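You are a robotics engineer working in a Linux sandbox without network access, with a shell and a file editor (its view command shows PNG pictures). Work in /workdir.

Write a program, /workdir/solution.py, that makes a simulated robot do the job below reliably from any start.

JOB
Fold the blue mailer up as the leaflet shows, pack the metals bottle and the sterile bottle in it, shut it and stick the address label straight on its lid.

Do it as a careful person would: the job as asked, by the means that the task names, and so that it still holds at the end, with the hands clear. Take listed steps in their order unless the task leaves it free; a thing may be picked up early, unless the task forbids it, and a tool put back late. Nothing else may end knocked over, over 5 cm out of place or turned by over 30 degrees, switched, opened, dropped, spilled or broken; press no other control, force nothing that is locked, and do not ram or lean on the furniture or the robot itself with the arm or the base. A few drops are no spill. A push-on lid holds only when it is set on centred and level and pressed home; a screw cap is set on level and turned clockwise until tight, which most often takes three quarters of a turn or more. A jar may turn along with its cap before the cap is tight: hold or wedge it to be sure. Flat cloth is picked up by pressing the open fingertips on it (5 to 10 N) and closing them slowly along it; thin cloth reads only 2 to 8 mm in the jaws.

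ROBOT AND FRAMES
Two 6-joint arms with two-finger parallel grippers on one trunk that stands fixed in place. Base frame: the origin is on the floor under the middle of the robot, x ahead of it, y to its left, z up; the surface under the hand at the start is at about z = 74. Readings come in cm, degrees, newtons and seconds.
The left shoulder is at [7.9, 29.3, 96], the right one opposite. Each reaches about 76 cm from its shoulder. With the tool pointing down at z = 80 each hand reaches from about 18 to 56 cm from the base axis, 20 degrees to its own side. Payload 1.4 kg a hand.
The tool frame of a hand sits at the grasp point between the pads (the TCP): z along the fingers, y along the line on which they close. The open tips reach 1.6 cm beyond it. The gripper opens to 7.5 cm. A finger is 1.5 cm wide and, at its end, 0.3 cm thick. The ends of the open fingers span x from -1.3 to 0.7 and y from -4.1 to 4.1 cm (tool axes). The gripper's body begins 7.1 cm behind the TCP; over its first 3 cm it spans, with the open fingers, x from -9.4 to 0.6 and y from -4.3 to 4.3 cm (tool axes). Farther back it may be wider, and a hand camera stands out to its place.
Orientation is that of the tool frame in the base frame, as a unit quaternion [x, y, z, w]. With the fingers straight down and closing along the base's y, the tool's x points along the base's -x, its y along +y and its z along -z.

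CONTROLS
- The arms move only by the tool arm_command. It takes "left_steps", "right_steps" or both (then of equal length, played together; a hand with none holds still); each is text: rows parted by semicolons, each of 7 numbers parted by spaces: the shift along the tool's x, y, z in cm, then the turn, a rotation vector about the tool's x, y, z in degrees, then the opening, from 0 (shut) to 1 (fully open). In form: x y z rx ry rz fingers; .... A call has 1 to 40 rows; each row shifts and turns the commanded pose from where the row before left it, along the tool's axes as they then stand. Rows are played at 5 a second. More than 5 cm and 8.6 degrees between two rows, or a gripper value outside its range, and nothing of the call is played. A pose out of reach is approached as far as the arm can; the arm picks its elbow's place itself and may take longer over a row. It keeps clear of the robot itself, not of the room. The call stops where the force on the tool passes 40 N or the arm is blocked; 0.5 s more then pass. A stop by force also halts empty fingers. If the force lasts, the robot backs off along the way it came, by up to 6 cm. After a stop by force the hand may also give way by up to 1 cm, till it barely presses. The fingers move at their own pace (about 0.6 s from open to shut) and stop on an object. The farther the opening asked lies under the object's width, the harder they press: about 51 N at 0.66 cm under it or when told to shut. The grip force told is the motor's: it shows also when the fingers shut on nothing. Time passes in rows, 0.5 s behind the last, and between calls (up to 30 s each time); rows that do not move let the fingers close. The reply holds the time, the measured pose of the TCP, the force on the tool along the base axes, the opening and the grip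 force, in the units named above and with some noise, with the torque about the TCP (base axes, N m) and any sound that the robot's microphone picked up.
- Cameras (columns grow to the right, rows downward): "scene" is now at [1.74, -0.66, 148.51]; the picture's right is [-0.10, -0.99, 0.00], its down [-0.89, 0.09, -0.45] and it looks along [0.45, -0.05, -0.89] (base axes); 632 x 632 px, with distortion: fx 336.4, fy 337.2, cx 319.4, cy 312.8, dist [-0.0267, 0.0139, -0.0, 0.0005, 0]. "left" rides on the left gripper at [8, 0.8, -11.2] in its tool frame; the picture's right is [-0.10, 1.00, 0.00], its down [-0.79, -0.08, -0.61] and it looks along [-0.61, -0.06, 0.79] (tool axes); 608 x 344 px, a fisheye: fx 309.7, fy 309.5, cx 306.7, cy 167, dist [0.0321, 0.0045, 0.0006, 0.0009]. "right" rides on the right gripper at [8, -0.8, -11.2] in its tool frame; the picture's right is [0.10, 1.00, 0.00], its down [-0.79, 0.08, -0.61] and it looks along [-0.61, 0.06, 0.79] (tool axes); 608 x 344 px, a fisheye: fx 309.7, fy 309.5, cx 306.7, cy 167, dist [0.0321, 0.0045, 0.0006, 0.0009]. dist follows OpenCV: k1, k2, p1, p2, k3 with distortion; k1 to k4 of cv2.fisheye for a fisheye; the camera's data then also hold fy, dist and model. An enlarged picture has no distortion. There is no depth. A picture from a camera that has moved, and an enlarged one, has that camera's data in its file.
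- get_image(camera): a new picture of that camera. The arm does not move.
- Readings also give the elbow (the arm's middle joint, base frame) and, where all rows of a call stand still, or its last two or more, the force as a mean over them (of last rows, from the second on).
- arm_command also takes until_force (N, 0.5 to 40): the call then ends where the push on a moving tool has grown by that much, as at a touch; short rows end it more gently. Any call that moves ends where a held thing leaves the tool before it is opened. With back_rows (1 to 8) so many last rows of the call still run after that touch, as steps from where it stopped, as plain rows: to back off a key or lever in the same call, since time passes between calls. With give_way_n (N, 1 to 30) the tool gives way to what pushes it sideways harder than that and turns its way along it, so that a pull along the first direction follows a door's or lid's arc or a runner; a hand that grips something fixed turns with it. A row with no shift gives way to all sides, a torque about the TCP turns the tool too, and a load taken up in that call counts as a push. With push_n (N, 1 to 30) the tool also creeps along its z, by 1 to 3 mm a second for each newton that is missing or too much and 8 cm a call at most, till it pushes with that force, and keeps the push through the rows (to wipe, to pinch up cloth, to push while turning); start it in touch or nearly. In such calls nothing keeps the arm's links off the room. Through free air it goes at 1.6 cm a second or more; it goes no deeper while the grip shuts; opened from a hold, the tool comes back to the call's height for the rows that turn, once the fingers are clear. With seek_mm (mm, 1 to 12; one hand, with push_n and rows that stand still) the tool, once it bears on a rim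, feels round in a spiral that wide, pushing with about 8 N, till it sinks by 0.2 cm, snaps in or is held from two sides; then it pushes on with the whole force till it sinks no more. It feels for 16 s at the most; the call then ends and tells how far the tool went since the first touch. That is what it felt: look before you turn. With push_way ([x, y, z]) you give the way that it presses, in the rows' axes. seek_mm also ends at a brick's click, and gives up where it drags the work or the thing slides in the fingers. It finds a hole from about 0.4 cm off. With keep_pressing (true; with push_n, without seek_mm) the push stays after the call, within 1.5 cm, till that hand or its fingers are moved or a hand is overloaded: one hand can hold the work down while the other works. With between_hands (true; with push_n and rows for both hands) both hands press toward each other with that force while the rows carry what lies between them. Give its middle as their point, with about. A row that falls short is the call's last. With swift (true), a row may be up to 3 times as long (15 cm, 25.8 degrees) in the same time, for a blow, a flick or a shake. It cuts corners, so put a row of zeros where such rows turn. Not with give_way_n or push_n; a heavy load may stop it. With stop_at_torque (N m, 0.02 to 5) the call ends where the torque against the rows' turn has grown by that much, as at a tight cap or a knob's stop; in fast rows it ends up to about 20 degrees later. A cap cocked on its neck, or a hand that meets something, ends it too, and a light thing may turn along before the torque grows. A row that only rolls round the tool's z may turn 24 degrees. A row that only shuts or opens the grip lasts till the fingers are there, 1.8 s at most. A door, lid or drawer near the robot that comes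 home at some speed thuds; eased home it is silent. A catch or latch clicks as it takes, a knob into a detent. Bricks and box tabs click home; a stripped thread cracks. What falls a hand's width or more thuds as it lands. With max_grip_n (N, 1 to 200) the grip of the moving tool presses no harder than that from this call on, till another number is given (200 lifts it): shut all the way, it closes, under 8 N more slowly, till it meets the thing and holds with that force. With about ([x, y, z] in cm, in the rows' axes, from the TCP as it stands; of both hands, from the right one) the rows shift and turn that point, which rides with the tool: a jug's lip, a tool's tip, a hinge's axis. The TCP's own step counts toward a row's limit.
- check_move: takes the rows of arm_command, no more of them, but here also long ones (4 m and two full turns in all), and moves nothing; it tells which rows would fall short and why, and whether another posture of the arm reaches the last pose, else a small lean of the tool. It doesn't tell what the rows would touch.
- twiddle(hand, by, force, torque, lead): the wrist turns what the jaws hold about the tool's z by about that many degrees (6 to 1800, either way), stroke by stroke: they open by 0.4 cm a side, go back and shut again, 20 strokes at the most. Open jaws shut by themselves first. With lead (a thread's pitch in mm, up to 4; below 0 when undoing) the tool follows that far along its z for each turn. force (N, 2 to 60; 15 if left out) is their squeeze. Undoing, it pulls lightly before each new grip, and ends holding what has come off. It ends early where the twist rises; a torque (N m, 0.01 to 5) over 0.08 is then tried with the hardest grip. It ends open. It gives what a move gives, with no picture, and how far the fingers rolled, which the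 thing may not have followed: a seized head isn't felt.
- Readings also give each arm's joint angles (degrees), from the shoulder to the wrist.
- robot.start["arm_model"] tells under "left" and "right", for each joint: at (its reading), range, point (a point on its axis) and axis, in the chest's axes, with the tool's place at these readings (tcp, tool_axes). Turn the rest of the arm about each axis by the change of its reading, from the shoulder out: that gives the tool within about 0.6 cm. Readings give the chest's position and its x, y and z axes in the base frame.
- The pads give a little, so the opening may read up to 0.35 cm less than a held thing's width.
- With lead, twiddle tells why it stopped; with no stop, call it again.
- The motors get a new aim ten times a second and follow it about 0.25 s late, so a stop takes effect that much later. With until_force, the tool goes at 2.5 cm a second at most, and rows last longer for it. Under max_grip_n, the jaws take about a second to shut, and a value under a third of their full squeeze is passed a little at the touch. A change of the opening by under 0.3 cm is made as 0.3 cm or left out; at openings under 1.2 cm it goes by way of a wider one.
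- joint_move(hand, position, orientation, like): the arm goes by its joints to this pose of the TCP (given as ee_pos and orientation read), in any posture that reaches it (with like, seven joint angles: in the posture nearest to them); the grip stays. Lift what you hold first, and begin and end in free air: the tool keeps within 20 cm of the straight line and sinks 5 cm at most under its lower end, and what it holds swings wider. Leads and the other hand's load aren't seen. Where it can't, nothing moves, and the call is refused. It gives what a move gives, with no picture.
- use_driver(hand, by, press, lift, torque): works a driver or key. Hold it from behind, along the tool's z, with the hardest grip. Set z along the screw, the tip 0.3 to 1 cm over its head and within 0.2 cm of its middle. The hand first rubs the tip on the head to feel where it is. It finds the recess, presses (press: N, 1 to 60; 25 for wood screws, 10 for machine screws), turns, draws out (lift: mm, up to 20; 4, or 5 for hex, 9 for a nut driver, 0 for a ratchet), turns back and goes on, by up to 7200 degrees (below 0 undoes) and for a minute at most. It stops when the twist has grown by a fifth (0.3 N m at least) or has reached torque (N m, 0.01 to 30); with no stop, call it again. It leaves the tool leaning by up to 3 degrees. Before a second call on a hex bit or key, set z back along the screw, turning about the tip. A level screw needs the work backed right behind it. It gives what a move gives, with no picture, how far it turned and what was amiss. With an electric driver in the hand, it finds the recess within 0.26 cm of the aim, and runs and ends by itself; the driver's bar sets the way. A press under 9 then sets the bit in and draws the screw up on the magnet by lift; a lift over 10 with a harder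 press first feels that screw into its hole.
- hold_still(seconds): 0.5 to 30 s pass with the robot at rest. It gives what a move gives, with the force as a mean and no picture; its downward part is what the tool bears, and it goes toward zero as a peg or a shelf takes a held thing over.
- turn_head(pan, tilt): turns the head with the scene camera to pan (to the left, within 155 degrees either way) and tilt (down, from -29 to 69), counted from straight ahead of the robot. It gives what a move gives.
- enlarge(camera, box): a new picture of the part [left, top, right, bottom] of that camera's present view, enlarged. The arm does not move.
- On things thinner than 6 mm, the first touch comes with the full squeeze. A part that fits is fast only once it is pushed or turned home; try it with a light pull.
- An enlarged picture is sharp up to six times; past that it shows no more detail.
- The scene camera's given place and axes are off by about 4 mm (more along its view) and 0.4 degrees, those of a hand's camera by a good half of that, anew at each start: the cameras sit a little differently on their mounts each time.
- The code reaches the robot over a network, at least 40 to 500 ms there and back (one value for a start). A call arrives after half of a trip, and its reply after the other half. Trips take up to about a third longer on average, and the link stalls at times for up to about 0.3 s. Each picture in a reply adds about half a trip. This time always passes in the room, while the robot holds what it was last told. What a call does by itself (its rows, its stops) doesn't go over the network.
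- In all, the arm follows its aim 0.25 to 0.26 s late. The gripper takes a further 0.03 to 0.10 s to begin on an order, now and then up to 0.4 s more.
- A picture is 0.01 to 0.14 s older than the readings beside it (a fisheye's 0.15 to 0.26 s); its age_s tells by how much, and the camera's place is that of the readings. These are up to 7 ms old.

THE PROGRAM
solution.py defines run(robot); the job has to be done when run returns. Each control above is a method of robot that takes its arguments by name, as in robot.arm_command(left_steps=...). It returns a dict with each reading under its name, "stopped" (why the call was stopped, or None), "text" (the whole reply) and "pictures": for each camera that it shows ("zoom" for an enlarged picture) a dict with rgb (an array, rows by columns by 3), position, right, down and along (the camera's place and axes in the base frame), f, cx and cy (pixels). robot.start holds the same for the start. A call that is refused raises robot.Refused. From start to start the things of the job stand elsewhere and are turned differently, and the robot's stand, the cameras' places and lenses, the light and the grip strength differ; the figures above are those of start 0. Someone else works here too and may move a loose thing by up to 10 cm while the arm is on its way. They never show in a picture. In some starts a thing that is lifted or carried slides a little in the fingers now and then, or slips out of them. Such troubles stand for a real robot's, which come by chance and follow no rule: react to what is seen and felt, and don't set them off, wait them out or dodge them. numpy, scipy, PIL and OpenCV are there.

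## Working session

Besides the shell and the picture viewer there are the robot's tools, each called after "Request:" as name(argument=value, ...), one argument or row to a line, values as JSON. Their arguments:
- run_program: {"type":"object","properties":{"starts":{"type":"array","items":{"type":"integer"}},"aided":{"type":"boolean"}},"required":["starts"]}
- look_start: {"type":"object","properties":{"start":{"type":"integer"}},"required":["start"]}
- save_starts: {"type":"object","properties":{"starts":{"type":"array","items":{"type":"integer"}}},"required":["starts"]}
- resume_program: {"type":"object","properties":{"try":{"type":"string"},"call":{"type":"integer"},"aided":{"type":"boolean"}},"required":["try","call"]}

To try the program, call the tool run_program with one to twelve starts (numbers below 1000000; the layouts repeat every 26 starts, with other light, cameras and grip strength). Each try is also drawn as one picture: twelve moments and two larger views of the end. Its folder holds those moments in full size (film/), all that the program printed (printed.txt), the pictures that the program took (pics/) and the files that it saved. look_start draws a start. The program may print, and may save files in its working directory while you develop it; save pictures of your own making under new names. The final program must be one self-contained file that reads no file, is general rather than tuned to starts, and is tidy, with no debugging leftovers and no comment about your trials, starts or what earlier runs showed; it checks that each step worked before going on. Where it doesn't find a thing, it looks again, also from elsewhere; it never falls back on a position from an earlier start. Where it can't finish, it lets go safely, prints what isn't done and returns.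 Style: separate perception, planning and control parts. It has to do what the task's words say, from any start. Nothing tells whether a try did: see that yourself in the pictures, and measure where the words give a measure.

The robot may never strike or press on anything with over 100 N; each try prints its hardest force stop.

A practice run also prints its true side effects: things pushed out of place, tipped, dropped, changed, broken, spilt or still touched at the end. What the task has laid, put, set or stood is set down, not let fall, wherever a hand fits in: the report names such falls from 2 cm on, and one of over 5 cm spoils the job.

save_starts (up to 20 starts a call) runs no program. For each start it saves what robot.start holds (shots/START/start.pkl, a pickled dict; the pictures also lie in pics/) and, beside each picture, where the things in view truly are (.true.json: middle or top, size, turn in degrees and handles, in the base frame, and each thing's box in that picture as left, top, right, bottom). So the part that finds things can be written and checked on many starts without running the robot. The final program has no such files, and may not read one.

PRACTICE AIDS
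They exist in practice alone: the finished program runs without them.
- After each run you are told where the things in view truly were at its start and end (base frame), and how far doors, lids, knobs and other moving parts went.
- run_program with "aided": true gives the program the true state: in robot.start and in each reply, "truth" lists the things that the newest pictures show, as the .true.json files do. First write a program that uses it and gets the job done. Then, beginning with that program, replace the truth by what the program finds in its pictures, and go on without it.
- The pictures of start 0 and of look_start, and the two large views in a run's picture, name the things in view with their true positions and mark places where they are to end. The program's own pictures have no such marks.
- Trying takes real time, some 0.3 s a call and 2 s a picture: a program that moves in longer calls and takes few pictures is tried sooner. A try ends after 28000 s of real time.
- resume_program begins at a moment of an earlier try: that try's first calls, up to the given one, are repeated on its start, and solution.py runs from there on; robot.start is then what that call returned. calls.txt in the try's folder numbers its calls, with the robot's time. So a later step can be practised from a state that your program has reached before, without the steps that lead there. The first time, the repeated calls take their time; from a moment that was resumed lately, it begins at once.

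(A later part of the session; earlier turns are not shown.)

```bash
cd /workdir; grep -n "^ *2[34][0-9] " runs/127_start118/log.txt | cut -c1-230 | head -14; cat p/40_control.py
```

```text
356:   230  R[ 0.6 -1.5  1.2]4.5/1 <37 F[ 1. -2. 17.] | [-0.1 -0.3] 0 back=58 front=20 LBE=10 LW=20? LT=3?
358:   231  R[ 4.5 -2.7 12.1]4.5/0 <36 F[-1. -2. -2.] | [-0.2 -0.3] 0 back=57 front=20 LBE=10? LW=20? LT=3?
360:   232  | [-0.2 -0.3] 0 back=57? front=20? LBE=10 LW=20
363:   234  R[-0.2 -3.8 10.4]2.0/0 <0 F[-0.  1.  2.] | [-0.2 -0.3] 0 back=57 front=20 LBE=10 LW=20
365:   236  R[-0.1 -0.5  1.5]2.0/0 <-1 F[-2. -0.  2.] | [-0.2 -0.3] 0 back=57 front=20 LBE=10 LW=20?
367:   237  R[-0.4 -0.3  0.9]2.0/0 <-1 F[-0.  0. 10.] | [-0.2 -0.3] 0 back=57 front=20 LBE=10 LW=20?
369:   238  R[-0.4 -0.4  0.9]2.0/0 <-0 F[2. 0. 4.] | [-0.2 -0.3] 0 back=57 front=20 LBE=10 LW=20?
371:   239  R[-0.3 -0.5  0.9]2.0/0 <-1 F[ 0. -1.  2.] | [-0.1 -0.3] 0 back=57 front=20 LBE=10 LW=20?
373:   240  R[-2.1  9.9  0.7]2.0/0 <1 F[ 3. -4.  4.] | [-0.6  3.9] -1 back=48 front=20 LBE=10 LW=20
375:   241  R[-0.1 -2.4 11.2]2.0/0 <1 F[ 1. -1. -3.] | [ 1.4 -4.2] -1 back=49 front=20 LBE=10 LW=20?
378:   242  | [ 1.4 -4.2] -1 back=49? front=20 LBE=10? LW=20?
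381:   244  | [-1.3 -6.5] -25 back=49 front=20 LBE=10? LW=20?
383:   245  | [-1.3 -6.5] -25 back=49? front=20 LBE=10? LW=20?
387:   248  | [-0.1  8.3] -173 back=49? front=20 LBE=10 LW=20


# ======================================================================================================
# Control
# ======================================================================================================

class Stopped(Trouble):
    """The robot stopped a move; the hands that moved no longer press."""


class Arm:
    """One arm: where it truly is, where it is aimed, and the commands that take it there.

    The joints are soft and stick, so each is commanded beyond its goal by its dead band, in the way that it
    moves, and further by the angle that makes the wanted push. The dead band grows with the joint's load.
    """

    BAND_PER_LOAD = np.array([.12, .12, .12, .5, .8, .8])
    TRIM_LIMIT = np.array([1.2, 1.5, 1.5, 5, 5, 3])

    def __init__(self, start, hand):
        self.hand, self.chain, self.errors = hand, Chain(start, hand), Errors()
        self.bands = {1: np.array([.45, .1, .12, .5, .65, .75]), -1: -np.array([.45, .48, .4, .7, .88, .82])}
        self.lessons = {1: np.ones(6), -1: np.ones(6)}
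        self.sense, self.travel, self.band, self.trim, self.torque = np.zeros((5, 6))
        self.read(start)
        self.command, self.goal, self.sent = self.q.copy(), self.q.copy(), self.reading
        self.aim = self.actual.but(gap=min(JAW, self.gap))

    def read(self, reply):
        def value(name):
            return reply[f'{self.hand}_{name}']

        self.reading = np.array(value('ee_pos')), Rotation.from_quat(value('orientation')).as_matrix()
        self.q = self.chain.solve(*self.reading, np.array(value('joint angles'))[Chain.USED])[0]
        self.gap, self.grip, self.force = value('opening'), value('finger_force'), np.array(value('wrist_force'))

    def slack(self, q, sense):
        return self.errors.slack(self.chain.load(q) - self.torque, sense)

    @property
    def actual(self):
        p, r = self.chain.pose(self.q + self.slack(self.q, self.sense))
        return Aim(p + TIP * r[:, 2] + self.errors.base, r, self.gap)

    def believe(self, errors):
        self.errors = errors
        self.aim = self.actual.but(gap=self.aim.gap)
        self.goal = self.q.copy()

    def commands(self, way):
        """The pose to command for each aim of a way."""
        poses, turned_at = [], self.goal if self.trim.any() else self.q
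        self.travel = np.zeros(6)
        for aim in way:
            _, axes, jac = self.chain.jacobian(self.goal)
            self.torque = jac.T @ np.r_[aim.push, aim.twist + np.cross(TIP * axes[:, 2], aim.push)] / 100
            slack = self.slack(self.goal, self.sense / 2)
            self.goal = self.chain.solve(aim.tcp - self.errors.base, aim.axes, self.goal + slack)[0] - slack
            step = self.goal - turned_at
            moves = np.abs(step) > 0.06
            sense = np.where(moves, np.sign(step), self.sense)
            self.travel = self.travel * (sense == self.sense) + np.abs(step) * moves
            self.sense, turned_at = sense, np.where(moves, self.goal, turned_at)
            self.band = (self.bands[1] * (sense > 0) + self.bands[-1] * (sense < 0)
                         + sense * self.BAND_PER_LOAD * np.abs(self.chain.load(self.goal) - self.torque))
            lead = self.band - self.errors.backlash * sense / 2 + self.trim + np.degrees(self.torque / Chain.STIFFNESS)
            command = self.goal + lead / max(1, np.linalg.norm(jac[:3] @ np.radians(lead)) / Chain.MOST_LEAD)
            self.command = np.clip(command, self.chain.limits[:, 0] + 0.3, self.chain.limits[:, 1] - 0.3)
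            poses.append((*self.chain.pose(self.command), aim.gap))
        self.aim = way[-1]
        return poses

    def learn_bands(self, q_before):
        """After a move through free air, the lag of each joint that moved is its dead band."""
        moved = (self.travel > 0.8) & (np.abs(self.q - q_before) > 0.5)
        for sense, band in self.bands.items():
            taught = moved & (self.sense == sense)
            self.lessons[sense] = np.minimum(self.lessons[sense] + taught, 8)
            band += np.clip(self.command - self.q - self.band, -0.6, 0.6) * taught / self.lessons[sense]

    def take_up_lag(self, gain=0.8):
        """Adds what the joints lag behind their goal to the commands that follow."""
        lag = self.goal - self.errors.backlash * self.sense / 2 - self.q
        self.trim = np.clip(self.trim + gain * lag, -self.TRIM_LIMIT, self.TRIM_LIMIT)

    def lost_track(self):
        return np.abs(self.command - self.q - self.band).max() > 3.0

    def way(self, aims, speed, turn, rows):
        """One aim a row from the present aim through the given ones, easing out at the end."""
        way, last = [self.aim], self.aim
        for aim in aims:
            aim = within_reach(self.chain, aim.with_gap(last.gap) if aim.gap is None else aim)
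            count = rows or int(np.ceil(max(np.linalg.norm(aim.tcp - last.tcp) / speed,
                                            np.linalg.norm(rotvec_of(last.axes.T @ aim.axes)) / turn,
                                            np.linalg.norm(aim.push - last.push) / 4, 1) - 1e-6))
            way += [last.toward(aim, (i + 1) / count) for i in range(count)]
            last = aim
        before = Aim(way[-2].tip, way[-2].axes, last.gap, last.push, last.twist)
        size = max(np.linalg.norm(last.tcp - before.tcp) / 0.35, np.linalg.norm(rotvec_of(before.axes.T @ last.axes)))
        parts = (.5, .8, .93) if size > 3 else (.6, .88) if size > 1.5 else ()
        return way[1:-1] + [before.toward(last, part) for part in parts] + [last]


class Body:
    """The robot's two arms and cameras."""

    FULL_GRIP = 200

    def __init__(self, robot):
        self.robot = robot
        self.arms = {hand: Arm(robot.start, hand) for hand in HANDS}
        self.reply = robot.start
        self.head_error = np.zeros(6)
        self.head_picture = None
        self.clicks = 0

    def call(self, control, **arguments):
        self.reply = getattr(self.robot, control)(**arguments)
        self.clicks += sum(line.count('click') for line in self.reply['text'].splitlines() if line.startswith('heard'))
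        if 'left_ee_pos' in self.reply:
            for arm in self.arms.values():
                arm.read(self.reply)
        return self.reply

    def turn_head(self, pan, tilt):
        self.call('turn_head', pan=pan, tilt=tilt)
        return self.overview()

    def overview(self):
        self.head_picture = self.call('get_image', camera='scene')['pictures']['scene']
        return View(self.head_picture, self.head_error)

    def zoom(self, centre, half):
        """An enlarged picture of the head camera that shows so many cm to each side of a point."""
        whole = View(self.head_picture, self.head_error)
        size = np.array(whole.rgb.shape[1::-1])
        side = min(size.min(), int(2 * half * whole.focal[0] / ((centre - whole.pose[0]) @ whole.pose[1][:, 2])))
        corner = np.clip(whole.project(centre) - side / 2, 0, size - side).astype(int)
        reply = self.call('enlarge', camera='scene', box=[*corner.tolist(), *(corner + side).tolist()])
        return View(reply['pictures']['zoom'], self.head_error)

    def hand_view(self, hand):
        """A picture of a hand's camera, placed where the arm's errors say that it truly is."""
        self.call('hold_still', seconds=0.5)
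        view, arm = View(self.call('get_image', camera=hand)['pictures'][hand]), self.arms[hand]
        view.pose = Sighting(view, arm).camera(arm.errors)
        return view

    def move(self, aims, speed=2.0, turn=5.0, rows=None, grip=FULL_GRIP, free=False, trimmed=False, holding=False):
        """Takes each hand through its aims; speed and turn are per row."""
        before = {hand: self.arms[hand].q.copy() for hand in aims}
        for hand in aims:
            self.arms[hand].trim *= trimmed
        poses = {hand: self.arms[hand].commands(self.arms[hand].way(way if isinstance(way, list) else [way],
                                                                    speed, turn, rows))
                 for hand, way in aims.items()}
        self._play(poses, grip, holding)
        if free:
            for hand in aims:
                arm = self.arms[hand]
                if arm.lost_track():
                    self.reset(hand)
                else:
                    arm.learn_bands(before[hand])

    def reach(self, hand, aims, **options):
        """Takes a hand through aims against a load, and presses on while it lags behind the last."""
        arm = self.arms[hand]
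        for way in (aims, aims[-1:] * 2, aims[-1:] * 2):
            self.move({hand: way}, trimmed=True, **options)
            arm.take_up_lag(0.6)
            if np.linalg.norm(arm.actual.tip - arm.aim.tip) < 0.6:
                break

    def follow(self, hand, aims, lead=2, braced=False, **options):
        """Takes a hand along aims against a load, never aiming far ahead of where it has got to.

        If braced, the other hand, which holds the work, pushes back; gives the aim that relaxes it.
        """
        arm, reached, aimed = self.arms[hand], 0, -1
        holding = {OTHER[hand]: self.arms[OTHER[hand]].aim} if braced else {}
        tips = np.array([aim.tip for aim in aims])
        for _ in range(len(aims) // lead + 6):
            aimed, first = min(max(aimed, reached + lead), len(aims) - 1), max(aimed, reached - 1) + 1
            way = aims[min(first, aimed):aimed + 1]
            self.move({hand: way} | {other: [held.against(aim) for aim in way] for other, held in holding.items()},
                      trimmed=True, **options)
            reached = int(np.linalg.norm(tips - arm.actual.tip, axis=1).argmin())
            if reached == len(aims) - 1:
                break
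            if reached > aimed + 2:
                arm.trim *= 0
            else:
                arm.take_up_lag()
        return holding

    def reset(self, hand):
        """Commands the arm's present pose outright, so that the robot's aim is known again."""
        arm = self.arms[hand]
        pose = arm.reading
        try:
            self.call('joint_move', hand=hand, position=pose[0].tolist(),
                      orientation=Rotation.from_matrix(pose[1]).as_quat().tolist())
        except self.robot.Refused:
            pose = arm.chain.pose(arm.q + arm.band)
        arm.sent, arm.command = pose, arm.chain.solve(*pose, arm.q)[0]
        arm.believe(arm.errors)

    def _in_step(self, poses):
        """The hands' poses as lists of equal length, with steps that are too long divided."""
        rows, last = {hand: [] for hand in poses}, {hand: self.arms[hand].sent for hand in poses}
        for i in range(max(map(len, poses.values()))):
            goal = {hand: way[min(i, len(way) - 1)] for hand, way in poses.items()}
            turn = {hand: rotvec_of(last[hand][1].T @ goal[hand][1]) for hand in poses}
            count = 1 + int(max(max(np.linalg.norm(goal[hand][0] - last[hand][0]) / 4.8,
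                                    np.linalg.norm(turn[hand]) / 8.3) for hand in poses))
            for hand in poses:
                (p, r), (end, _, gap) = last[hand][:2], goal[hand]
                rows[hand] += [(p + (end - p) * k / count, r @ turn_of(turn[hand] * k / count), gap)
                               for k in range(1, count + 1)]
            last = goal
        return rows

    def _play(self, poses, grip, holding):
        """Plays the poses. The robot also stops where mere card slips out of the jaws; from there the move goes on."""
        while any(poses.values()):
            rows, steps = self._in_step(poses), {}
            for hand, way in rows.items():
                arm, text = self.arms[hand], []
                for p, r, gap in way[:40]:
                    at, axes = arm.sent
                    numbers = [*axes.T @ (p - at), *rotvec_of(axes.T @ r), np.clip(gap / JAW, 0, 1)]
                    text.append(' '.join(f'{number:.4f}' for number in numbers))
                    arm.sent = p, r
                steps[hand + '_steps'] = ';'.join(text)
            stopped, played = self.call('arm_command', max_grip_n=grip, **steps)['stopped'], 40
            if stopped and (holding or 'left the tool' not in stopped):
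                self._take_stop(rows)
                raise Stopped(stopped)
            if stopped:
                played = min(int(stopped.split()[3]), len(way) - 1)
                rows |= {hand: [(*arm.sent, arm.aim.gap)] * len(way) for hand, arm in self.arms.items() if hand not in rows}
                for arm in self.arms.values():
                    arm.sent = arm.reading
            poses = {hand: way[played:] for hand, way in rows.items()}

    def _take_stop(self, moved):
        """After a stop both arms are aimed where they are; a hand that held the work down presses again."""
        pushes = {hand: arm.aim.push for hand, arm in self.arms.items() if hand not in moved}
        for arm in self.arms.values():
            arm.sent, arm.command = arm.reading, arm.q.copy()
            arm.believe(arm.errors)
        for hand, push in pushes.items():
            if push.any():
                self.move({hand: self.arms[hand].aim.but(push=push)})
```

```bash
cd /workdir; cat p/10_geometry.py
```

```text
"""Folds a roll-end mailer, packs two bottles in it, shuts it and labels it.

The file has five parts: geometry and models, perception, planning, control, and the job itself.
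Lengths are in cm, angles in degrees and forces in N. Places on the mailer are (u, v, w): u runs along the
base to its right end, v from the front wall to the lid, and w upward.
"""
import contextlib
import dataclasses
import functools
import itertools

import cv2
import numpy as np
from scipy.ndimage import map_coordinates
from scipy.optimize import least_squares
from scipy.spatial.distance import cdist
from scipy.spatial.transform import Rotation

# ======================================================================================================
# Geometry and models
# ======================================================================================================

X, Y, Z = np.eye(3)
TABLE = 74.0
HANDS = ('left', 'right')
SIDE = {'left': -1, 'right': 1}
OTHER = {'left': 'right', 'right': 'left'}
TIP = 1.6
JAW = 7.5


class Trouble(Exception):
    """A step did not work."""


def unit(v):
    v = np.asarray(v, float)
    return v / np.linalg.norm(v)


def sin(degrees):
    return np.sin(np.radians(degrees))


def cos(degrees):
    return np.cos(np.radians(degrees))


def wrap(degrees, period=360.0):
    return (degrees + period / 2) % period - period / 2


def rot(axis, degrees):
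    x, y, z = unit(axis)
    k = np.array([[0, -z, y], [z, 0, -x], [-y, x, 0]])
    return np.eye(3) + sin(degrees) * k + (1 - cos(degrees)) * k @ k


def turn_of(rotvec):
    return Rotation.from_rotvec(np.radians(rotvec)).as_matrix()


def rotvec_of(matrix):
    return np.degrees(Rotation.from_matrix(matrix).as_rotvec())


def angle_about(axis, a, b):
    """The signed angle that turns a to b, seen along the axis."""
    return np.degrees(np.arctan2(axis @ np.cross(a, b), a @ b - (a @ axis) * (b @ axis)))


def attitude(hand, inward=0.0, forward=0.0, roll=0.0):
    """Tool axes in (u, v, w), mirrored for the two hands.

    With all angles zero the fingers point down, the jaws close along u and the camera faces the robot. Roll
    turns the camera to the hand's outer side; then the fingers swing toward the middle and toward the lid.
    """
    side = SIDE[hand]
    down = np.column_stack([-Y, -X, -Z])
    return rot(X, forward) @ rot(Y, side * inward) @ rot(Z, side * roll) @ down


def _mirrored(half):
    return half + [(-u, v) for u, v in half[::-1]]


def _panel_table():
    """Name -> (parent, a point of the crease, the flat direction away from the crease, outline).

    The base and the back wall have no parent: the blank rests on the crease between them, and may tip about it.
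    """
    notch = [(-1.1, -10.3), (-.75, -9.5), (0, -9.2), (.75, -9.5), (1.1, -10.3)]
    tuck = [(8.35, 20.64), (8.35, 22.9), (8.15, 23.8), (7.7, 24.5), (7.0, 24.95), (6.1, 25.1)]
    table = {
        'base': (None, (0, 5.3), (0, -1), _mirrored([(9.58, -5.3), (9.58, 5.3)])),
        'front': ('base', (0, -5.3), (0, -1), notch + _mirrored([(9.4, -10.3), (9.4, -5.3)])),
        'back': (None, (0, 5.3), (0, 1), _mirrored([(9.4, 5.3), (9.4, 10.3)])),
        'lid': ('back', (0, 10.3), (0, 1), _mirrored([(8.78, 10.3), (8.78, 20.64)])),
        'tuck': ('lid', (0, 20.64), (0, 1), _mirrored(tuck)),
    }
    ear = [(9.35, 5.45), (13.9, 5.45), (14.3, 5.9), (14.3, 8.6), (11.8, 10.05), (9.35, 10.15)]
    wing = [(8.76, 10.4), (10, 10.85), (11.5, 12.4), (12.95, 14.9), (12.95, 18.7), (8.76, 20.2)]
    for hand, s in SIDE.items():
        parts = {
            'front ear': ('front', 9.35, [(u, -v) for u, v in ear]),
            'back ear': ('back', 9.35, ear),
            'outer': ('base', 9.58, [(9.58, -5.4), (14.58, -5.4), (14.58, 5.4), (9.58, 5.4)]),
            'top': (hand + ' outer', 14.58, [(14.58, -5.1), (15.06, -5.1), (15.06, 5.1), (14.58, 5.1)]),
            'inner': (hand + ' top', 15.06, [(15.06, -5.1), (19.97, -4.8), (19.97, 4.8), (15.06, 5.1)]),
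            'wing': ('lid', 8.76, wing),
        }
        for name, (parent, crease, outline) in parts.items():
            table[hand + ' ' + name] = (parent, (s * crease, 0), (s, 0), [(s * u, v) for u, v in outline])
    return table


def _scatter(outline, step=1.0):
    """Points all over a flat outline."""
    corners = np.array(outline, np.float32)
    inside = [point for point in itertools.product(*map(np.arange, corners.min(0) + step / 2, corners.max(0), (step, step)))
              if cv2.pointPolygonTest(corners, tuple(map(float, point)), False) > 0]
    rim = [np.linspace(a, b, int(np.linalg.norm(b - a) / step) + 2) for a, b in zip(corners, np.roll(corners, -1, 0))]
    return np.vstack(rim + inside)


def _flat_picture():
    picture = np.full((800, 900), -1, np.int16)
    for number, panel in enumerate(PANELS.values()):
        cv2.fillPoly(picture, [np.round((np.array(panel[3]) + (22, 12)) * 20).astype(np.int32)], number)
    return picture


def panel_at(flat_points):
    """The number of the panel at each point (u, v) of the flat blank; -1 where there is no card."""
    column, row = np.clip(np.round((flat_points + (22, 12)) * 20), 0, (899, 799)).astype(int).T
    return FLAT_PICTURE[row, column]


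def lineage(name):
    """A panel and those on which it hangs."""
    return [] if name is None else [name] + lineage(PANELS[name][0])


PANELS = _panel_table()
FLAT_PICTURE = _flat_picture()
SCATTER = {name: _scatter(panel[3]) for name, panel in PANELS.items()}
CARD = 0.16
BOTTLE = 3.4
FEEDER_TOP = 7.5
LID_TOP = 5.1
LABEL_PLACE = 2.0
FACING = -90.0


def grid(*ranges):
    return np.array(list(itertools.product(*ranges)), float)


class Frame:
    """The place and heading of a thing on the table; places in it are (u, v, w), with w counted from the table."""

    def __init__(self, x, y, yaw):
        self.origin = np.array([x, y, TABLE])
        self.yaw = yaw
        self.axes = rot(Z, yaw)

    @property
    def pose(self):
        return np.array([*self.origin[:2], self.yaw])

    def way(self, *direction):
        return self.axes @ np.array(direction, float)

    def world(self, place):
        return self.origin + np.asarray(place, float) @ self.axes.T

    def local(self, point):
        return (np.asarray(point, float) - self.origin) @ self.axes

    def aim(self, place, axes, gap=None, push=(0, 0, 0)):
        return Aim(self.world(place), self.axes @ axes, gap, self.way(*push))

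    def balls(self, places, radius):
        """Balls (x, y, z, radius) round places of the frame."""
        return np.c_[self.world(places), np.full(len(places), radius)]


class Mailer(Frame):
    """The place and heading of the mailer's base, and the angle of each crease (0 is flat)."""

    def __init__(self, x, y, yaw, angles=None):
        super().__init__(x, y, yaw)
        self.angles = dict.fromkeys(PANELS, 0.0) | (angles or {})
        self._frames = {}

    def folded(self, angles):
        return Mailer(*self.pose, self.angles | angles)

    def moved(self, x, y, yaw):
        return Mailer(x, y, yaw, self.angles)

    def resting_on(self, name):
        """The mailer tipped so that its base, or else its back wall, lies on the table."""
        bend = self.angles['base'] + self.angles['back']
        return self.folded({'base': bend, 'back': bend} | {name: 0.0})

    def frame(self, name):
        """Rotation and shift that take flat (u, v, 0) points of a panel's middle plane to folded (u, v, w)."""
        if name not in self._frames:
            parent, crease, away, _ = PANELS[name]
            turn, shift = self.frame(parent) if parent else (np.eye(3), Z * CARD / 2)
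            fold = rot((away[1], -away[0], 0), self.angles[name])
            pivot = np.array([*crease, 0.0])
            self._frames[name] = turn @ fold, shift + turn @ (pivot - fold @ pivot)
        return self._frames[name]

    def on(self, name, u, v, inside=0.0):
        """Where the flat point (u, v) of a panel is, as (u, v, w); inside shifts it along the inner normal."""
        turn, shift = self.frame(name)
        return turn @ np.array([u, v, inside]) + shift

    def normal(self, name):
        return self.frame(name)[0][:, 2]

    def placed(self, name, flat_points):
        """Where flat points of a panel are in the base frame."""
        turn, shift = self.frame(name)
        return self.world(np.asarray(flat_points) @ turn[:, :2].T + shift)

    def outline(self, name):
        return self.placed(name, PANELS[name][3])

    def first_hit(self, eye, points):
        """At which part of its length each ray from the eye to a point first meets card."""
        eye, rays = self.local(eye), (points - eye) @ self.axes
        first = np.full(len(points), np.inf)
        for number, name in enumerate(PANELS):
            turn, shift = self.frame(name)
            start, ways = (eye - shift) @ turn, rays @ turn
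            parts = -start[2] / (ways[:, 2] + 1e-12)
            hit = (panel_at(start[:2] + parts[:, None] * ways[:, :2]) == number) & (parts > 0)
            first = np.where(hit, np.minimum(first, parts), first)
        return first

    def cloud(self):
        return np.vstack([self.placed(name, points) for name, points in SCATTER.items()])


class Chain:
    """Kinematics of one arm, from the arm model that the robot gives."""

    USED = [0, 1, 3, 4, 5, 6]
    STIFFNESS = np.array([80, 80, 80, 10, 10, 10.0])
    MOST_LEAD = 11.0

    def __init__(self, start, hand):
        model = start['arm_model'][hand]
        chest, origin = np.array(start['chest axes']).T, np.array(start['chest position'])
        self.q0 = np.array(model['at'])[self.USED]
        self.limits = np.array(model['range'])[self.USED]
        self.points = np.array(model['point'])[self.USED] @ chest.T + origin
        self.axes = np.array([unit(chest @ axis) for axis in np.array(model['axis'])[self.USED]])
        self.p0 = chest @ np.array(model['tcp']) + origin
        self.r0 = Rotation.from_matrix(chest @ np.array(model['tool_axes']).T).as_matrix()
        self.skew = np.array([np.cross(np.eye(3), axis) for axis in self.axes])
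        self.skew2 = self.skew @ self.skew
        wrist = self.points[5] + self.axes[5] * ((self.points[4] - self.points[5]) @ self.axes[5])
        self.wrist = self.r0.T @ (wrist - self.p0)

    def links(self, q):
        """The TCP, the tool's axes, and a point and the axis of each joint."""
        a = np.radians(q - self.q0)[:, None, None]
        turns = np.eye(3) + np.sin(a) * self.skew + (1 - np.cos(a)) * self.skew2
        r, t, points, axes = np.eye(3), np.zeros(3), np.empty((6, 3)), np.empty((6, 3))
        for i in range(6):
            points[i], axes[i] = r @ self.points[i] + t, r @ self.axes[i]
            r = r @ turns[i]
            t = points[i] - r @ self.points[i]
        return r @ self.p0 + t, r @ self.r0, points, axes

    def pose(self, q):
        return self.links(q)[:2]

    def jacobian(self, q):
        p, r, points, axes = self.links(q)
        return p, r, np.vstack([np.cross(axes, p - points).T, axes.T])

    def closed_form(self, p, r):
        """Elbow-up joint angles for a pose, and how many degrees they keep from the nearest limit."""
        pts, ax = self.points, self.axes
        wrist0 = self.p0 + self.r0 @ self.wrist
        wrist = p + r @ self.wrist
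        d = np.zeros(6)
        d[0] = angle_about(ax[0], wrist0 - pts[0], wrist - pts[0])
        back = rot(ax[0], -d[0])
        wrist, r = pts[0] + back @ (wrist - pts[0]), back @ r
        link0, link = wrist0 - pts[3], unit(r[:, 2] - ax[1] * (r[:, 2] @ ax[1]))
        pitch = angle_about(ax[1], link0, link)
        reach = wrist - link * np.linalg.norm(link0) - pts[1]
        upper, fore = pts[2] - pts[1], pts[3] - pts[2]
        a, b = np.linalg.norm(upper), np.linalg.norm(fore)
        bend = (reach @ reach - a * a - b * b) / (2 * a * b)
        bend0 = angle_about(ax[1], upper, fore)
        elbow = np.copysign(np.degrees(np.arccos(np.clip(bend, -1, 1))), bend0) - bend0
        d[1] = angle_about(ax[1], upper + rot(ax[1], elbow) @ fore, reach)
        d[2] = elbow * np.sign(ax[2] @ ax[1])
        d[3] = wrap(pitch - d[1] - elbow) * np.sign(ax[3] @ ax[1])
        r = rot(ax[1], -pitch) @ r
        d[4] = angle_about(ax[4], self.r0[:, 2], r[:, 2])
        d[5] = angle_about(ax[5], self.r0[:, 0], rot(ax[4], -d[4]) @ r[:, 0])
        middle = self.limits.mean(1)
        q = middle + wrap(self.q0 + d - middle)
        spare = np.minimum(q - self.limits[:, 0], self.limits[:, 1] - q).min()
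        return q, min(spare, (0.95 - bend) * 100)

    def most_press(self, aim):
        """The hardest press at an aim; for more the command would lead so far that the arm counts as blocked."""
        _, axes, jac = self.jacobian(self.closed_form(aim.tcp, aim.axes)[0])
        torque = jac.T @ np.r_[Z, np.cross(TIP * axes[:, 2], Z)] / 100
        return (self.MOST_LEAD - 1) / np.linalg.norm(jac[:3] @ (torque / self.STIFFNESS))

    def load(self, q):
        """Roughly the torque (N m) that the arm's weight puts on each joint."""
        p, r, points, axes = self.links(q)
        masses = [(1, 1.4, points[1:3].mean(0)), (2, 1.0, points[2:4].mean(0)), (3, .45, points[4]),
                  (4, .4, points[5]), (5, .7, p + r @ np.array([-4, 0, -9.0]))]
        torque = np.zeros(6)
        for joint, mass, centre in masses:
            arms = (centre - points[:joint + 1]) / 100
            torque[:joint + 1] += 9.81 * mass * (arms[:, 0] * axes[:joint + 1, 1] - arms[:, 1] * axes[:joint + 1, 0])
        return torque

    def solve(self, p, r, q):
        """Joint angles near q for a pose, and the distance that is left."""
        weight = np.array([1, 1, 1, 15, 15, 15.0])
        for _ in range(30):
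            at, axes, jac = self.jacobian(q)
            error = np.r_[p - at, np.radians(rotvec_of(r @ axes.T))] * weight
            if np.abs(error).max() < 2e-3:
                break
            jac = jac * weight[:, None]
            step = np.degrees(np.linalg.solve(jac.T @ jac + 0.05 * np.eye(6), jac.T @ error))
            q = np.clip(q + step * min(1, 25 / np.abs(step).max()), *self.limits.T)
        return q, np.linalg.norm(error)


class Errors:
    """How an arm's true joint angles and camera mount differ from what is read.

    The 27 values are, for each joint, an offset, a give under load and half the backlash; then a shift and a
    turn of the camera on its mount; and last a shift of the whole arm.
    """

    USUAL = np.r_[np.zeros(6), 0, .13, .2, .5, .8, 0, -.15, -.08, -.03, -.05, -.03, -.08, np.zeros(9)]
    USUAL_LOAD = np.array([0, 11, 5.4, .5, 0, 0])
    SPREAD = np.r_[.7, .8, 1.2, 3, 2, 2.5, 1e-3, .015, .025, .15, .15, 1e-3, [.03] * 6, [.2] * 3, [.25] * 3, 1.5, 1.5, .8]

    def __init__(self, values=USUAL):
        self.values = np.array(values, float)
        self.offset, self.give, self.backlash, mount = self.values[:24].reshape(4, 6)
        self.shift, self.turn, self.base = mount[:3], turn_of(mount[3:]), self.values[24:]

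    def slack(self, load, sense):
        return self.offset + self.give * (load - self.USUAL_LOAD) + self.backlash * sense


class Aim:
    """A place for the point midway between the fingertips, with the tool's axes and the jaws' gap.

    The tool is to exert the force push and, about that point, the torque twist (N cm).
    """

    def __init__(self, tip, axes, gap=None, push=(0, 0, 0), twist=(0, 0, 0)):
        self.tip, self.axes, self.gap = np.asarray(tip, float), axes, gap
        self.push, self.twist = np.asarray(push, float), np.asarray(twist, float)

    @property
    def tcp(self):
        return self.tip - TIP * self.axes[:, 2]

    def but(self, shift=(0, 0, 0), gap=None, push=(0, 0, 0)):
        """This aim, shifted, and with no force unless one is given."""
        return Aim(self.tip + shift, self.axes, self.gap if gap is None else gap, push)

    def with_gap(self, gap):
        return Aim(self.tip, self.axes, gap, self.push, self.twist)

    def against(self, other):
        """This aim, with the force and the torque that balance some of the push of another; friction bears the rest."""
        return Aim(self.tip, self.axes, self.gap, -0.4 * other.push, 0.4 * np.cross(self.tip - other.tip, other.push))

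    def toward(self, other, part):
        def mix(name):
            return getattr(self, name) * (1 - part) + getattr(other, name) * part

        axes = self.axes @ turn_of(part * rotvec_of(self.axes.T @ other.axes))
        return Aim(mix('tip'), axes, mix('gap'), mix('push'), mix('twist'))
```

```bash
cd /workdir; sed -n 1,420p p/30_planning.py
```

```text
# ======================================================================================================
# Planning
# ======================================================================================================

def standoff(axes, normal):
    """How far the middle of shut fingertips is from a plane that their corner touches."""
    return 0.6 * abs(axes[:, 0] @ normal) + 0.22 * abs(axes[:, 1] @ normal)


def across(hand, inward, forward=28.0):
    """Tool axes with the jaws' faces parallel to the side creases, leaning back from the lid."""
    return rot(Y, SIDE[hand] * inward) @ attitude(hand, 0, forward)


def by_finger(frame, place, axes, gap, toward, push=(0, 0, 0)):
    """An aim that puts one of the two fingertips, the one that lies farther along toward, at a place."""
    spread = axes[:, 1] * np.sign(axes[:, 1] @ toward)
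    return frame.aim(place - spread * gap / 2, axes, gap, push)


def shifted(frame, hand, aim, shifts):
    """The aim at some shifts (u, v, w), with u counted toward the hand's own side."""
    return [aim.but(frame.way(SIDE[hand] * u, v, w)) for u, v, w in shifts]


def rest_aim(hand, mailer):
    """A place beside and above the mailer where a hand waits."""
    return Frame(39, mailer.origin[1], FACING).aim((SIDE[hand] * 26, -6, 17), attitude(hand, 20, 10, 30))


def park_aim(hand, out=0.0):
    """A place where a hand hides nothing in the middle of the table from the head camera."""
    return Frame(25, 0, FACING).aim((SIDE[hand] * (40 + out), 0, 24 + out / 2), attitude(hand), JAW)


def sighting_aims(chain, hand, blank, balls):
    """Places over the blank, with attitudes like those of the work, from which the hand camera sees its outline."""
    keys = [(12, -5, 8, 40, 30, 35), (5, -6, 7, 28, 24, 88), (3, -1, 8, 10, 0, 90), (8, 4, 9, 0, -5, 15), (-6, 0, 8, 10, 28, 0),
            (4, 0, 7, 0, 30, -10), (10, 0, 7, 62, 20, 0), (8, 9, 8, 55, -8, 0), (10, 5, 8, 45, 40, -45)]
    frame = Frame(max(38.5, blank.origin[0]), blank.origin[1], FACING)
    for u, v, w, *lean in keys:
        aims = (within_reach(chain, frame.aim((SIDE[hand] * u, v, w + rise), attitude(hand, *lean), JAW)) for rise in (0, 3, 6))
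        yield from itertools.islice((aim for aim in aims if clearance(chain, hand, aim, balls) > 3.5), 1)


# ---- Reach and room ----

HAND_CORNERS = np.array([(x, y, z) for x in (-9.4, 0.6) for y in (-4.5, 4.5) for z in (-8.7, -12)] + [(8, 0, -12.8)])
SPARE = 5.0


def room(chain, aim):
    """By how many degrees the arm keeps from its limits at an aim; under SPARE where the hand would meet the trunk."""
    corners = aim.tip + HAND_CORNERS @ aim.axes.T
    from_trunk = np.maximum(corners[:, 0] - 21, corners[:, 2] - 89).min()
    return min(SPARE + 4 * from_trunk, chain.closed_form(aim.tcp, aim.axes)[1])


LEANS = sorted([(pitch, 0, 0) for pitch in range(-24, 49, 2)]
               + [lean for lean in itertools.product((-16, -8, 0, 8, 16, 24), (-12, -6, 0, 6, 12), (-10, -5, 0, 5, 10)) if any(lean[1:])],
               key=lambda lean: np.linalg.norm(np.multiply(lean, (1, 1.3, 1.3))))


def within_reach(chain, aim):
    """The aim, leaned about the fingertips as little as keeps the arm from its limits."""
    pitch = unit(np.cross(aim.tip - chain.points[0], Z))
    about = np.column_stack([pitch, np.cross(Z, pitch), Z])
    for lean in LEANS:
        leaned = Aim(aim.tip, turn_of(about @ lean) @ aim.axes, aim.gap, aim.push, aim.twist)
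        if room(chain, leaned) >= SPARE:
            return leaned
    raise Trouble(f'{aim.tip.round()} is out of reach')


def swing(chain, start, end):
    """Aims along a straight line on which the tool turns as it would in a move by the joints."""
    a, b = (chain.closed_form(aim.tcp, aim.axes)[0] for aim in (start, end))
    count = int(max(np.abs(b - a)[3:].max() / 15, np.linalg.norm(end.tip - start.tip) / 3.4)) + 1
    straight = np.abs(b - a)[3:].max() < 50
    between = [start.toward(end, part) if straight else
               Aim(start.tip + part * (end.tip - start.tip), chain.pose(a + part * (b - a))[1], start.toward(end, part).gap)
               for part in np.arange(1, count) / count]
    return between + [end]


def arm_balls(chain, aim, hand):
    """Balls (x, y, z, radius) that cover the forearm, the wrist, the gripper's motor and its camera."""
    _, _, joints, axes = chain.links(chain.closed_form(aim.tcp, aim.axes)[0])
    camera = np.array([8, -0.8 * SIDE[hand], -12.8])
    on_tool = [(-4.4, 0, -14, 3.6), (-4.4, 0, -16.6, 3.6), (-4.4, 0, -19, 3.6), (*camera, 2.1), (5, 0, -13.9, 1), (2, 0, -15, 1)]
    balls = [(*(aim.tip + aim.axes @ ball[:3]), ball[3]) for ball in np.array(on_tool)]
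    wrist = np.array(balls[1][:3])
    out = axes[4] * np.sign(np.cross(axes[4], wrist - joints[3]) @ np.cross(Z, wrist - joints[0]))
    balls += [(*(wrist + out * length), 3.4) for length in (2.7, 5.5)]
    balls += [(*(wrist + part * (joints[3] - wrist)), 3.6) for part in (0.33, 0.67, 1)]
    return np.array(balls + [(*(joints[3] + part * (joints[2] - joints[3])), 4) for part in np.arange(1, 9) / 8])


def gripper_points(aim):
    outline = [(x, y * (4.5 if depth > 8 else aim.gap / 2 + 0.25 * depth), -depth)
               for depth in (0, 3, 6, 8.7, 12) for y in (-1, 1) for x in np.linspace(0.6, max(-9.4, -0.6 - 0.93 * depth), 3)]
    return aim.tip + np.array(outline) @ aim.axes.T


def clearance(chain, hand, aim, balls):
    """How far a hand and its forearm keep from some balls."""
    if not len(balls):
        return np.inf
    points, radii = balls[:, :3], balls[:, 3]
    x, y, z = ((points - aim.tip) @ aim.axes).T
    half_width = np.minimum(4.5, aim.gap / 2 + np.maximum(0.22 - 0.177 * z, -0.41 - 0.387 * z) + 4.5 * (z < -8.7))
    gripper = np.max([x - 0.6, (0.93 * z - 0.6 - x) * 0.73, -9.4 - x, abs(y) - half_width, z, -12 - z], 0)
    arm = arm_balls(chain, aim, hand)
    return min((gripper - radii).min(), (cdist(arm[:, :3], points) - radii - arm[:, 3:]).min())


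def distance(points, balls):
    return (cdist(points, balls[:, :3]) - balls[:, 3]).min(initial=np.inf)


def bottle_balls(bottle):
    return bottle.balls(grid([0], (-1.8, 0, 1.8), [1.5]), 2.1)


def card_balls(mailer, above=0.0):
    points = mailer.cloud()
    points = points[points[:, 2] >= TABLE + above]
    return np.c_[points, np.zeros(len(points))]


class Bench:
    """The table's near edge, and what stands on the table besides the mailer."""

    def __init__(self):
        self.edge, self.leaflet, self.feeder, self.bottles = 20.0, np.zeros((0, 3)), None, {}

    def fixed(self):
        """Balls that cover the things which have to stay where they are."""
        balls = [np.c_[self.leaflet + (1.2 + 0.3 * w, 0, w), np.full(len(self.leaflet), 1.2)] for w in (0, 4, 8, 12, 16, 20)]
        if self.feeder is not None:
            balls.append(self.feeder.balls(grid(np.linspace(-4.8, 4.8, 5), np.linspace(-0.2, 9, 5), (0, 3.2, 6.3)), 1.4))
        return np.vstack(balls)

    def loose(self, without=None):
        return np.vstack([np.zeros((0, 4))] + [bottle_balls(bottle) for name, bottle in self.bottles.items() if name != without])

    def balls(self, without=None):
        return np.vstack([self.fixed(), self.loose(without)])


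class Surroundings:
    """What one arm has to keep clear of: the table, the other arm and some balls."""

    def __init__(self, chain, hand, other_chain, other_aim, balls):
        self.chain, self.hand = chain, hand
        gripper = gripper_points(other_aim)
        self.balls = np.vstack([balls, np.c_[gripper, np.zeros(len(gripper))],
                                arm_balls(other_chain, other_aim, OTHER[hand]) + (0, 0, 0, 2)])

    def clearance(self, aim):
        if room(self.chain, aim) < 0:
            return -5.0
        arm = arm_balls(self.chain, aim, self.hand)
        lowest = min((arm[:, 2] - arm[:, 3]).min(), gripper_points(aim)[:, 2].min())
        return min(lowest - TABLE, clearance(self.chain, self.hand, aim, self.balls))

    def route(self, start, end, wanted=2.5):
        """Aims for a short way from start to end that keeps clear; near its ends it only has to gain room."""
        side, chain = SIDE[self.hand], self.chain
        shifts = np.array([(0, 0, 0), (0, 0, 6), (0, -5, 6), (7, 0, 4), (7, -5, 8), (0, -8, 11), (0, 0, 14), (13, -5, 12),
                           (13, 3, 6), (6, -8, 18)]) * (side, 1, 1) @ rot(Z, -90).T
        limits = [(aim.tip, min(wanted, self.clearance(aim)) - 0.3) for aim in (start, end)]

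        def lack(aims):
            worst = 0.0
            for aim in aims:
                need = min(wanted, *(least + 0.2 * np.linalg.norm(aim.tip - tip) for tip, least in limits))
                worst = max(worst, need - self.clearance(aim))
            return worst

        def stations(aim):
            found = []
            for shift in [*shifts, -8 * aim.axes[:, 2]]:
                try:
                    station = within_reach(chain, aim.but(shift))
                except Trouble:
                    continue
                found.append((station, lack(swing(chain, aim, station)), np.linalg.norm(shift)))
            return found

        pairs = sorted(itertools.product(stations(start), stations(end)),
                       key=lambda pair: 30 * max(pair[0][1], pair[1][1]) + pair[0][2] + pair[1][2]
                       + np.linalg.norm(pair[0][0].tip - pair[1][0].tip))
        best = (np.inf, None)
        for (a, lack_a, _), (b, lack_b, _) in pairs:
            if max(lack_a, lack_b) < best[0]:
                middle = swing(chain, a, b)
                worst = max(lack_a, lack_b, lack(middle))
                if worst < best[0]:
                    best = (worst, [a, *middle, end])
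                if worst <= 0:
                    break
        return best[1], best[0]


def best_place(chains, mailer, bench, needs, from_edge=6.0, ample=9.0):
    """Where the mailer is best moved to for a step, and what that costs.

    Needs holds each hand's aims in that step; ample is the room that the arms should have there.
    """
    card, fixed, loose = mailer.cloud()[::3], bench.fixed(), bench.loose()

    def shift_cost(shift):
        ahead = mailer.origin[0] + shift[0] - bench.edge
        return ((4 + 0.2 * np.linalg.norm(shift)) * shift.any() + 30 * max(0, from_edge - ahead) + 1.5 * max(0, 8 - ahead)
                + 10 * max(0, 1.5 - distance(card + shift, fixed)) + 3 * (distance(card + shift, loose) < 1.5))

    def cost(shift, total, limit):
        for hand, aims in needs.items():
            aims = [aim.but(shift, push=aim.push) for aim in aims]
            total += max(0, ample - min(room(chains[hand], aim) for aim in aims)) ** 2 / 10
            total += sum(max(0, -aim.push[2] - chains[hand].most_press(aim)) for aim in aims if aim.push[2] < -15)
            if total < limit:
                total += 6 * max(0, 2 - min(clearance(chains[hand], hand, aim, fixed) for aim in aims)) ** 1.5
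        return total

    shifts = np.vstack([np.zeros(3), grid(np.arange(30, 50), np.arange(-14, 23, 2), [TABLE]) - mailer.origin])
    least, best = np.inf, None
    for first, shift in sorted(((shift_cost(shift), shift) for shift in shifts), key=lambda pair: pair[0]):
        total = cost(shift, first, least) if first < least else first
        if total < least:
            least, best = total, shift
    return mailer.moved(*(mailer.origin + best)[:2], mailer.yaw), least


# ---- Sliding the mailer ----

MIDDLE = np.array([0, 4.0, 0])
PRESS_SPOTS = np.array([spot for spot in grid(np.arange(-16.5, 17, 3), np.arange(-7, 23, 2.9))
                        if (panel_at(spot + 2.7 * np.array([(cos(a), sin(a)) for a in range(15, 360, 30)])) >= 0).sum() > 10])


def in_the_way(chains, bottle, card, needs):
    """Whether a bottle is too near to some points of card, or to the aims that the hands need."""
    balls = bottle_balls(bottle)
    return distance(card, balls) < 1.0 or any(clearance(chains[hand], hand, aim, balls) < 1.5
                                              for hand, aims in needs.items() for aim in aims)


def dragging(aims, press):
    """Aims for fingertips that press on card and drag it along, with the force that this takes."""
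    return [aim.but(push=0.5 * press * (aim.tip - before.tip) / max(0.3, np.linalg.norm(aim.tip - before.tip)) - press * Z)
            for before, aim in zip(aims, aims[1:])]


def straight_path(start, middle, turn):
    """Poses of the mailer on a straight slide that takes its middle to a point and turns it about that."""
    first = start.world(MIDDLE)
    count = int(max(np.linalg.norm(middle - first) / 2, abs(turn) / 8)) + 1
    return [start.moved(*(first + part * (middle - first) - rot(Z, start.yaw + part * turn) @ MIDDLE)[:2], start.yaw + part * turn)
            for part in np.linspace(0, 1, count + 1)]


def turning_path(start, goal, bench):
    """Poses of the flat blank on a short way to a goal that keeps it on the table and clear of what stands there."""
    rim = np.c_[np.vstack([points[::4] for points in SCATTER.values()]), np.zeros(sum(len(p[::4]) for p in SCATTER.values()))]
    fixed, loose = bench.fixed(), bench.loose()
    fixed = fixed[fixed[:, 2] < TABLE + 1]
    end, turn = goal.world(MIDDLE), wrap(goal.yaw - start.yaw)
    turns = [turn] + [turn - np.copysign(360, turn)] * bool(abs(turn) > 110)
    paths = [straight_path(start, end, turn) for turn in turns]
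    for turn, via, share in itertools.product(turns, grid(range(34, 55, 4), range(-6, 23, 4), [TABLE]), (0, 0.5, 1)):
        first = straight_path(start, via, share * turn)
        paths.append(first + straight_path(first[-1], end, (1 - share) * turn)[1:])

    def cost(path):
        cards = [pose.world(rim) for pose in path]
        return len(path) + 3 * (distance(np.vstack(cards[::2]), loose) < 1.5) + sum(
            3 * max(0, 1.5 - distance(card, fixed)) + 2 * max(0, bench.edge + 10 - pose.world(MIDDLE)[0])
            for pose, card in zip(path, cards))

    least, best = np.inf, None
    for path in sorted(paths, key=len):
        total = cost(path) if len(path) < least else np.inf
        if total < least:
            least, best = total, path
    return best


def turning_stroke(chains, path, bench):
    """Aims with which a fingertip of each hand, pressed on the flat blank, takes it farthest along a path."""
    places = np.array([pose.world(np.c_[PRESS_SPOTS, np.full(len(PRESS_SPOTS), CARD + 0.35)]) for pose in path])
    axes, fixed = {hand: rot(Z, FACING) @ attitude(hand, 22, 15, 60) for hand in HANDS}, bench.fixed()

    def steps(hand, tips):
        def fits(aim):
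            return (aim.tip[0] > bench.edge + 1.5 and room(chains[hand], aim) > 8
                    and clearance(chains[hand], hand, aim, fixed) > 1)
        return len(list(itertools.takewhile(fits, (Aim(tip, axes[hand], 0) for tip in tips))))

    left, right = (np.array([steps(hand, tips) for tips in places.transpose(1, 0, 2)]) for hand in HANDS)
    abreast = np.cumprod(places[:, :, None, 1] - places[:, None, :, 1] > 12, axis=0).sum(0)
    span = cdist(PRESS_SPOTS, PRESS_SPOTS)
    counts = np.minimum(np.minimum(left[:, None], right), abreast) * (span > 17)
    pair = np.unravel_index((counts - abs(span - 24) / 20).argmax(), counts.shape)
    if counts[pair] < 2:
        raise Trouble('the hands cannot get at the blank to turn it')
    return {hand: [Aim(tip, axes[hand], 0) for tip in places[:counts[pair], spot]] for hand, spot in zip(HANDS, pair)}


PIN_APPROACH = [(0, -3, 10), (0, -0.5, 4), (0, 0, 1)]
OPEN_APPROACH = [(4, -1, 11), (0, 0, 1)]


def base_pin(mailer, hand, out=4.6, gap=5.5, lean=0.0):
    """Fingertips standing on the base, clear of raised walls."""
    axes = across(hand, lean)
    return mailer.aim((SIDE[hand] * out, -0.5, CARD + standoff(axes, Z)), axes, gap)


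def at_side_wall(mailer, hand, off=0.0, force=0.0):
    """Shut fingers so far off the outside of a side wall, or pressing on it."""
    return mailer.aim((SIDE[hand] * (9.9 + off), 0, 2.4), across(hand, 25, 20), 0, -SIDE[hand] * force * X)


def on_front_wall(mailer, hand, gap=0.0, tilt=0.0):
    """Jaws astride the front wall; a tilt lifts the mailer's far end, about the crease on the hand's own side."""
    pivot, turn = SIDE[hand] * 9.58 * X, rot(Y, SIDE[hand] * tilt)
    return mailer.aim(pivot + turn @ ((SIDE[hand] * 4.5, -5.3, 2.7) - pivot), turn @ attitude(hand, 28, 0, 90), gap)


def towing_hand(chains, path, balls):
    """The hand that best takes the mailer along a path by its front wall."""
    def ease(hand):
        aims = [on_front_wall(pose, hand) for pose in path]
        return min(min(room(chains[hand], aim), 6 * clearance(chains[hand], hand, aim, balls)) for aim in aims)
    angles = path[0].angles
    return max(HANDS, key=lambda hand: ease(hand) - 20 * (angles[hand + ' outer'] > 30 and angles[hand + ' top'] < 80))


def sliding_stroke(path):
    """Aims with which fingertips, pressed on the base, take the mailer along a path."""
    if abs(path[-1].yaw - path[0].yaw) < 1:
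        hand = 'left' if path[0].origin[1] + path[-1].origin[1] > 0 else 'right'
        return {hand: [base_pin(pose.moved(*pose.origin[:2], path[0].yaw), hand, 0, 2) for pose in path]}
    return {hand: [base_pin(pose, hand, 6.0, 0, 13) for pose in path] for hand in HANDS}


def flat_pin(u, v, gap, lean, heading=0.0):
    """Gives the function that stands two fingertips on a flat panel; u is counted toward the hand's own side."""
    def pin(mailer, hand):
        axes = rot(Z, -SIDE[hand] * heading) @ attitude(hand, lean, 0, 90)
        return mailer.aim((SIDE[hand] * u, v, CARD + standoff(axes, Z)), axes, gap)
    return pin


# ---- Folding ----

def rest_after(angle):
    """The angle to which a crease springs back after it was bent so far."""
    return max(0.0, 0.55 * angle - 3.7)


SHUT_FINGERS = np.array([(x, side * (0.22 + 0.177 * depth), -depth) for depth in np.arange(0, 3.01, 0.05)
                         for x in (0.6, -0.6 - 0.93 * depth) for side in (-1, 1)])


def behind_panel(state, name, spot, axes):
    """Where shut fingertips are, level with a flat spot of a panel, when the fingers touch it from outside."""
    _, _, away, outline = PANELS[name]
    turn = state.frame(name)[0]
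    points = SHUT_FINGERS @ axes.T @ turn
    under = points[:, :2] @ away <= max(0.1, *(np.array(outline) - spot) @ away)
    return state.on(name, *spot, -CARD / 2 - points[under, 2].max())


def crease_torque(name, angle, rest):
    """N cm that bend a crease on from its rest: it springs as far as it was bent before, and then it yields."""
    _, crease, away, outline = PANELS[name]
    points = np.array(outline)
    length = np.ptp(points[np.abs((points - crease) @ away) < 0.05] @ (away[1], away[0]))
    return 0.013 * length * (18 + 0.35 * angle) * np.clip((angle - rest) / max(12, 0.82 * rest + 6.7), 0, 1)


@dataclasses.dataclass
class Fold:
    """How shut fingers push a panel round its crease while the other hand, at its pin, holds the mailer down.

    Each key holds the panel's angle, the flat place (u, v) that is touched, and the tool's attitude. Before and after
    are shifts from the first and the last aim. Each u is counted toward the pushing hand's own side.
    """

    panel: str
    keys: list
    before: list
    after: list
    pin: object = base_pin
    force: float = 24
    lead: int = 3
    speed: float = 1.2
    braced: bool = False

    def name(self, hand):
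        return self.panel if self.panel in PANELS else f'{hand} {self.panel}'

    def in_reach(self, chain, mailer, hand):
        """This fold, with the least change of each key's attitude that keeps the arm from its limits."""
        changes = sorted(itertools.product((0, -8, 8, -16), range(-15, 31, 5), (0, -15, 15)),
                         key=lambda change: np.linalg.norm(np.multiply(change, (1, 1, 0.6))))
        name, keys = self.name(hand), []
        for angle, u, v, *lean in self.keys:
            place = mailer.folded({name: angle}).on(name, SIDE[hand] * u, v, -0.6)
            change = max(changes, key=lambda c: min(8, room(chain, mailer.aim(place, attitude(hand, *np.add(lean, c))))))
            keys.append((angle, u, v, *np.add(lean, change)))
        return dataclasses.replace(self, keys=keys)

    def aims(self, mailer, hand):
        """Aims that lead to the panel, push it round, let it come back gently, and lead away."""
```

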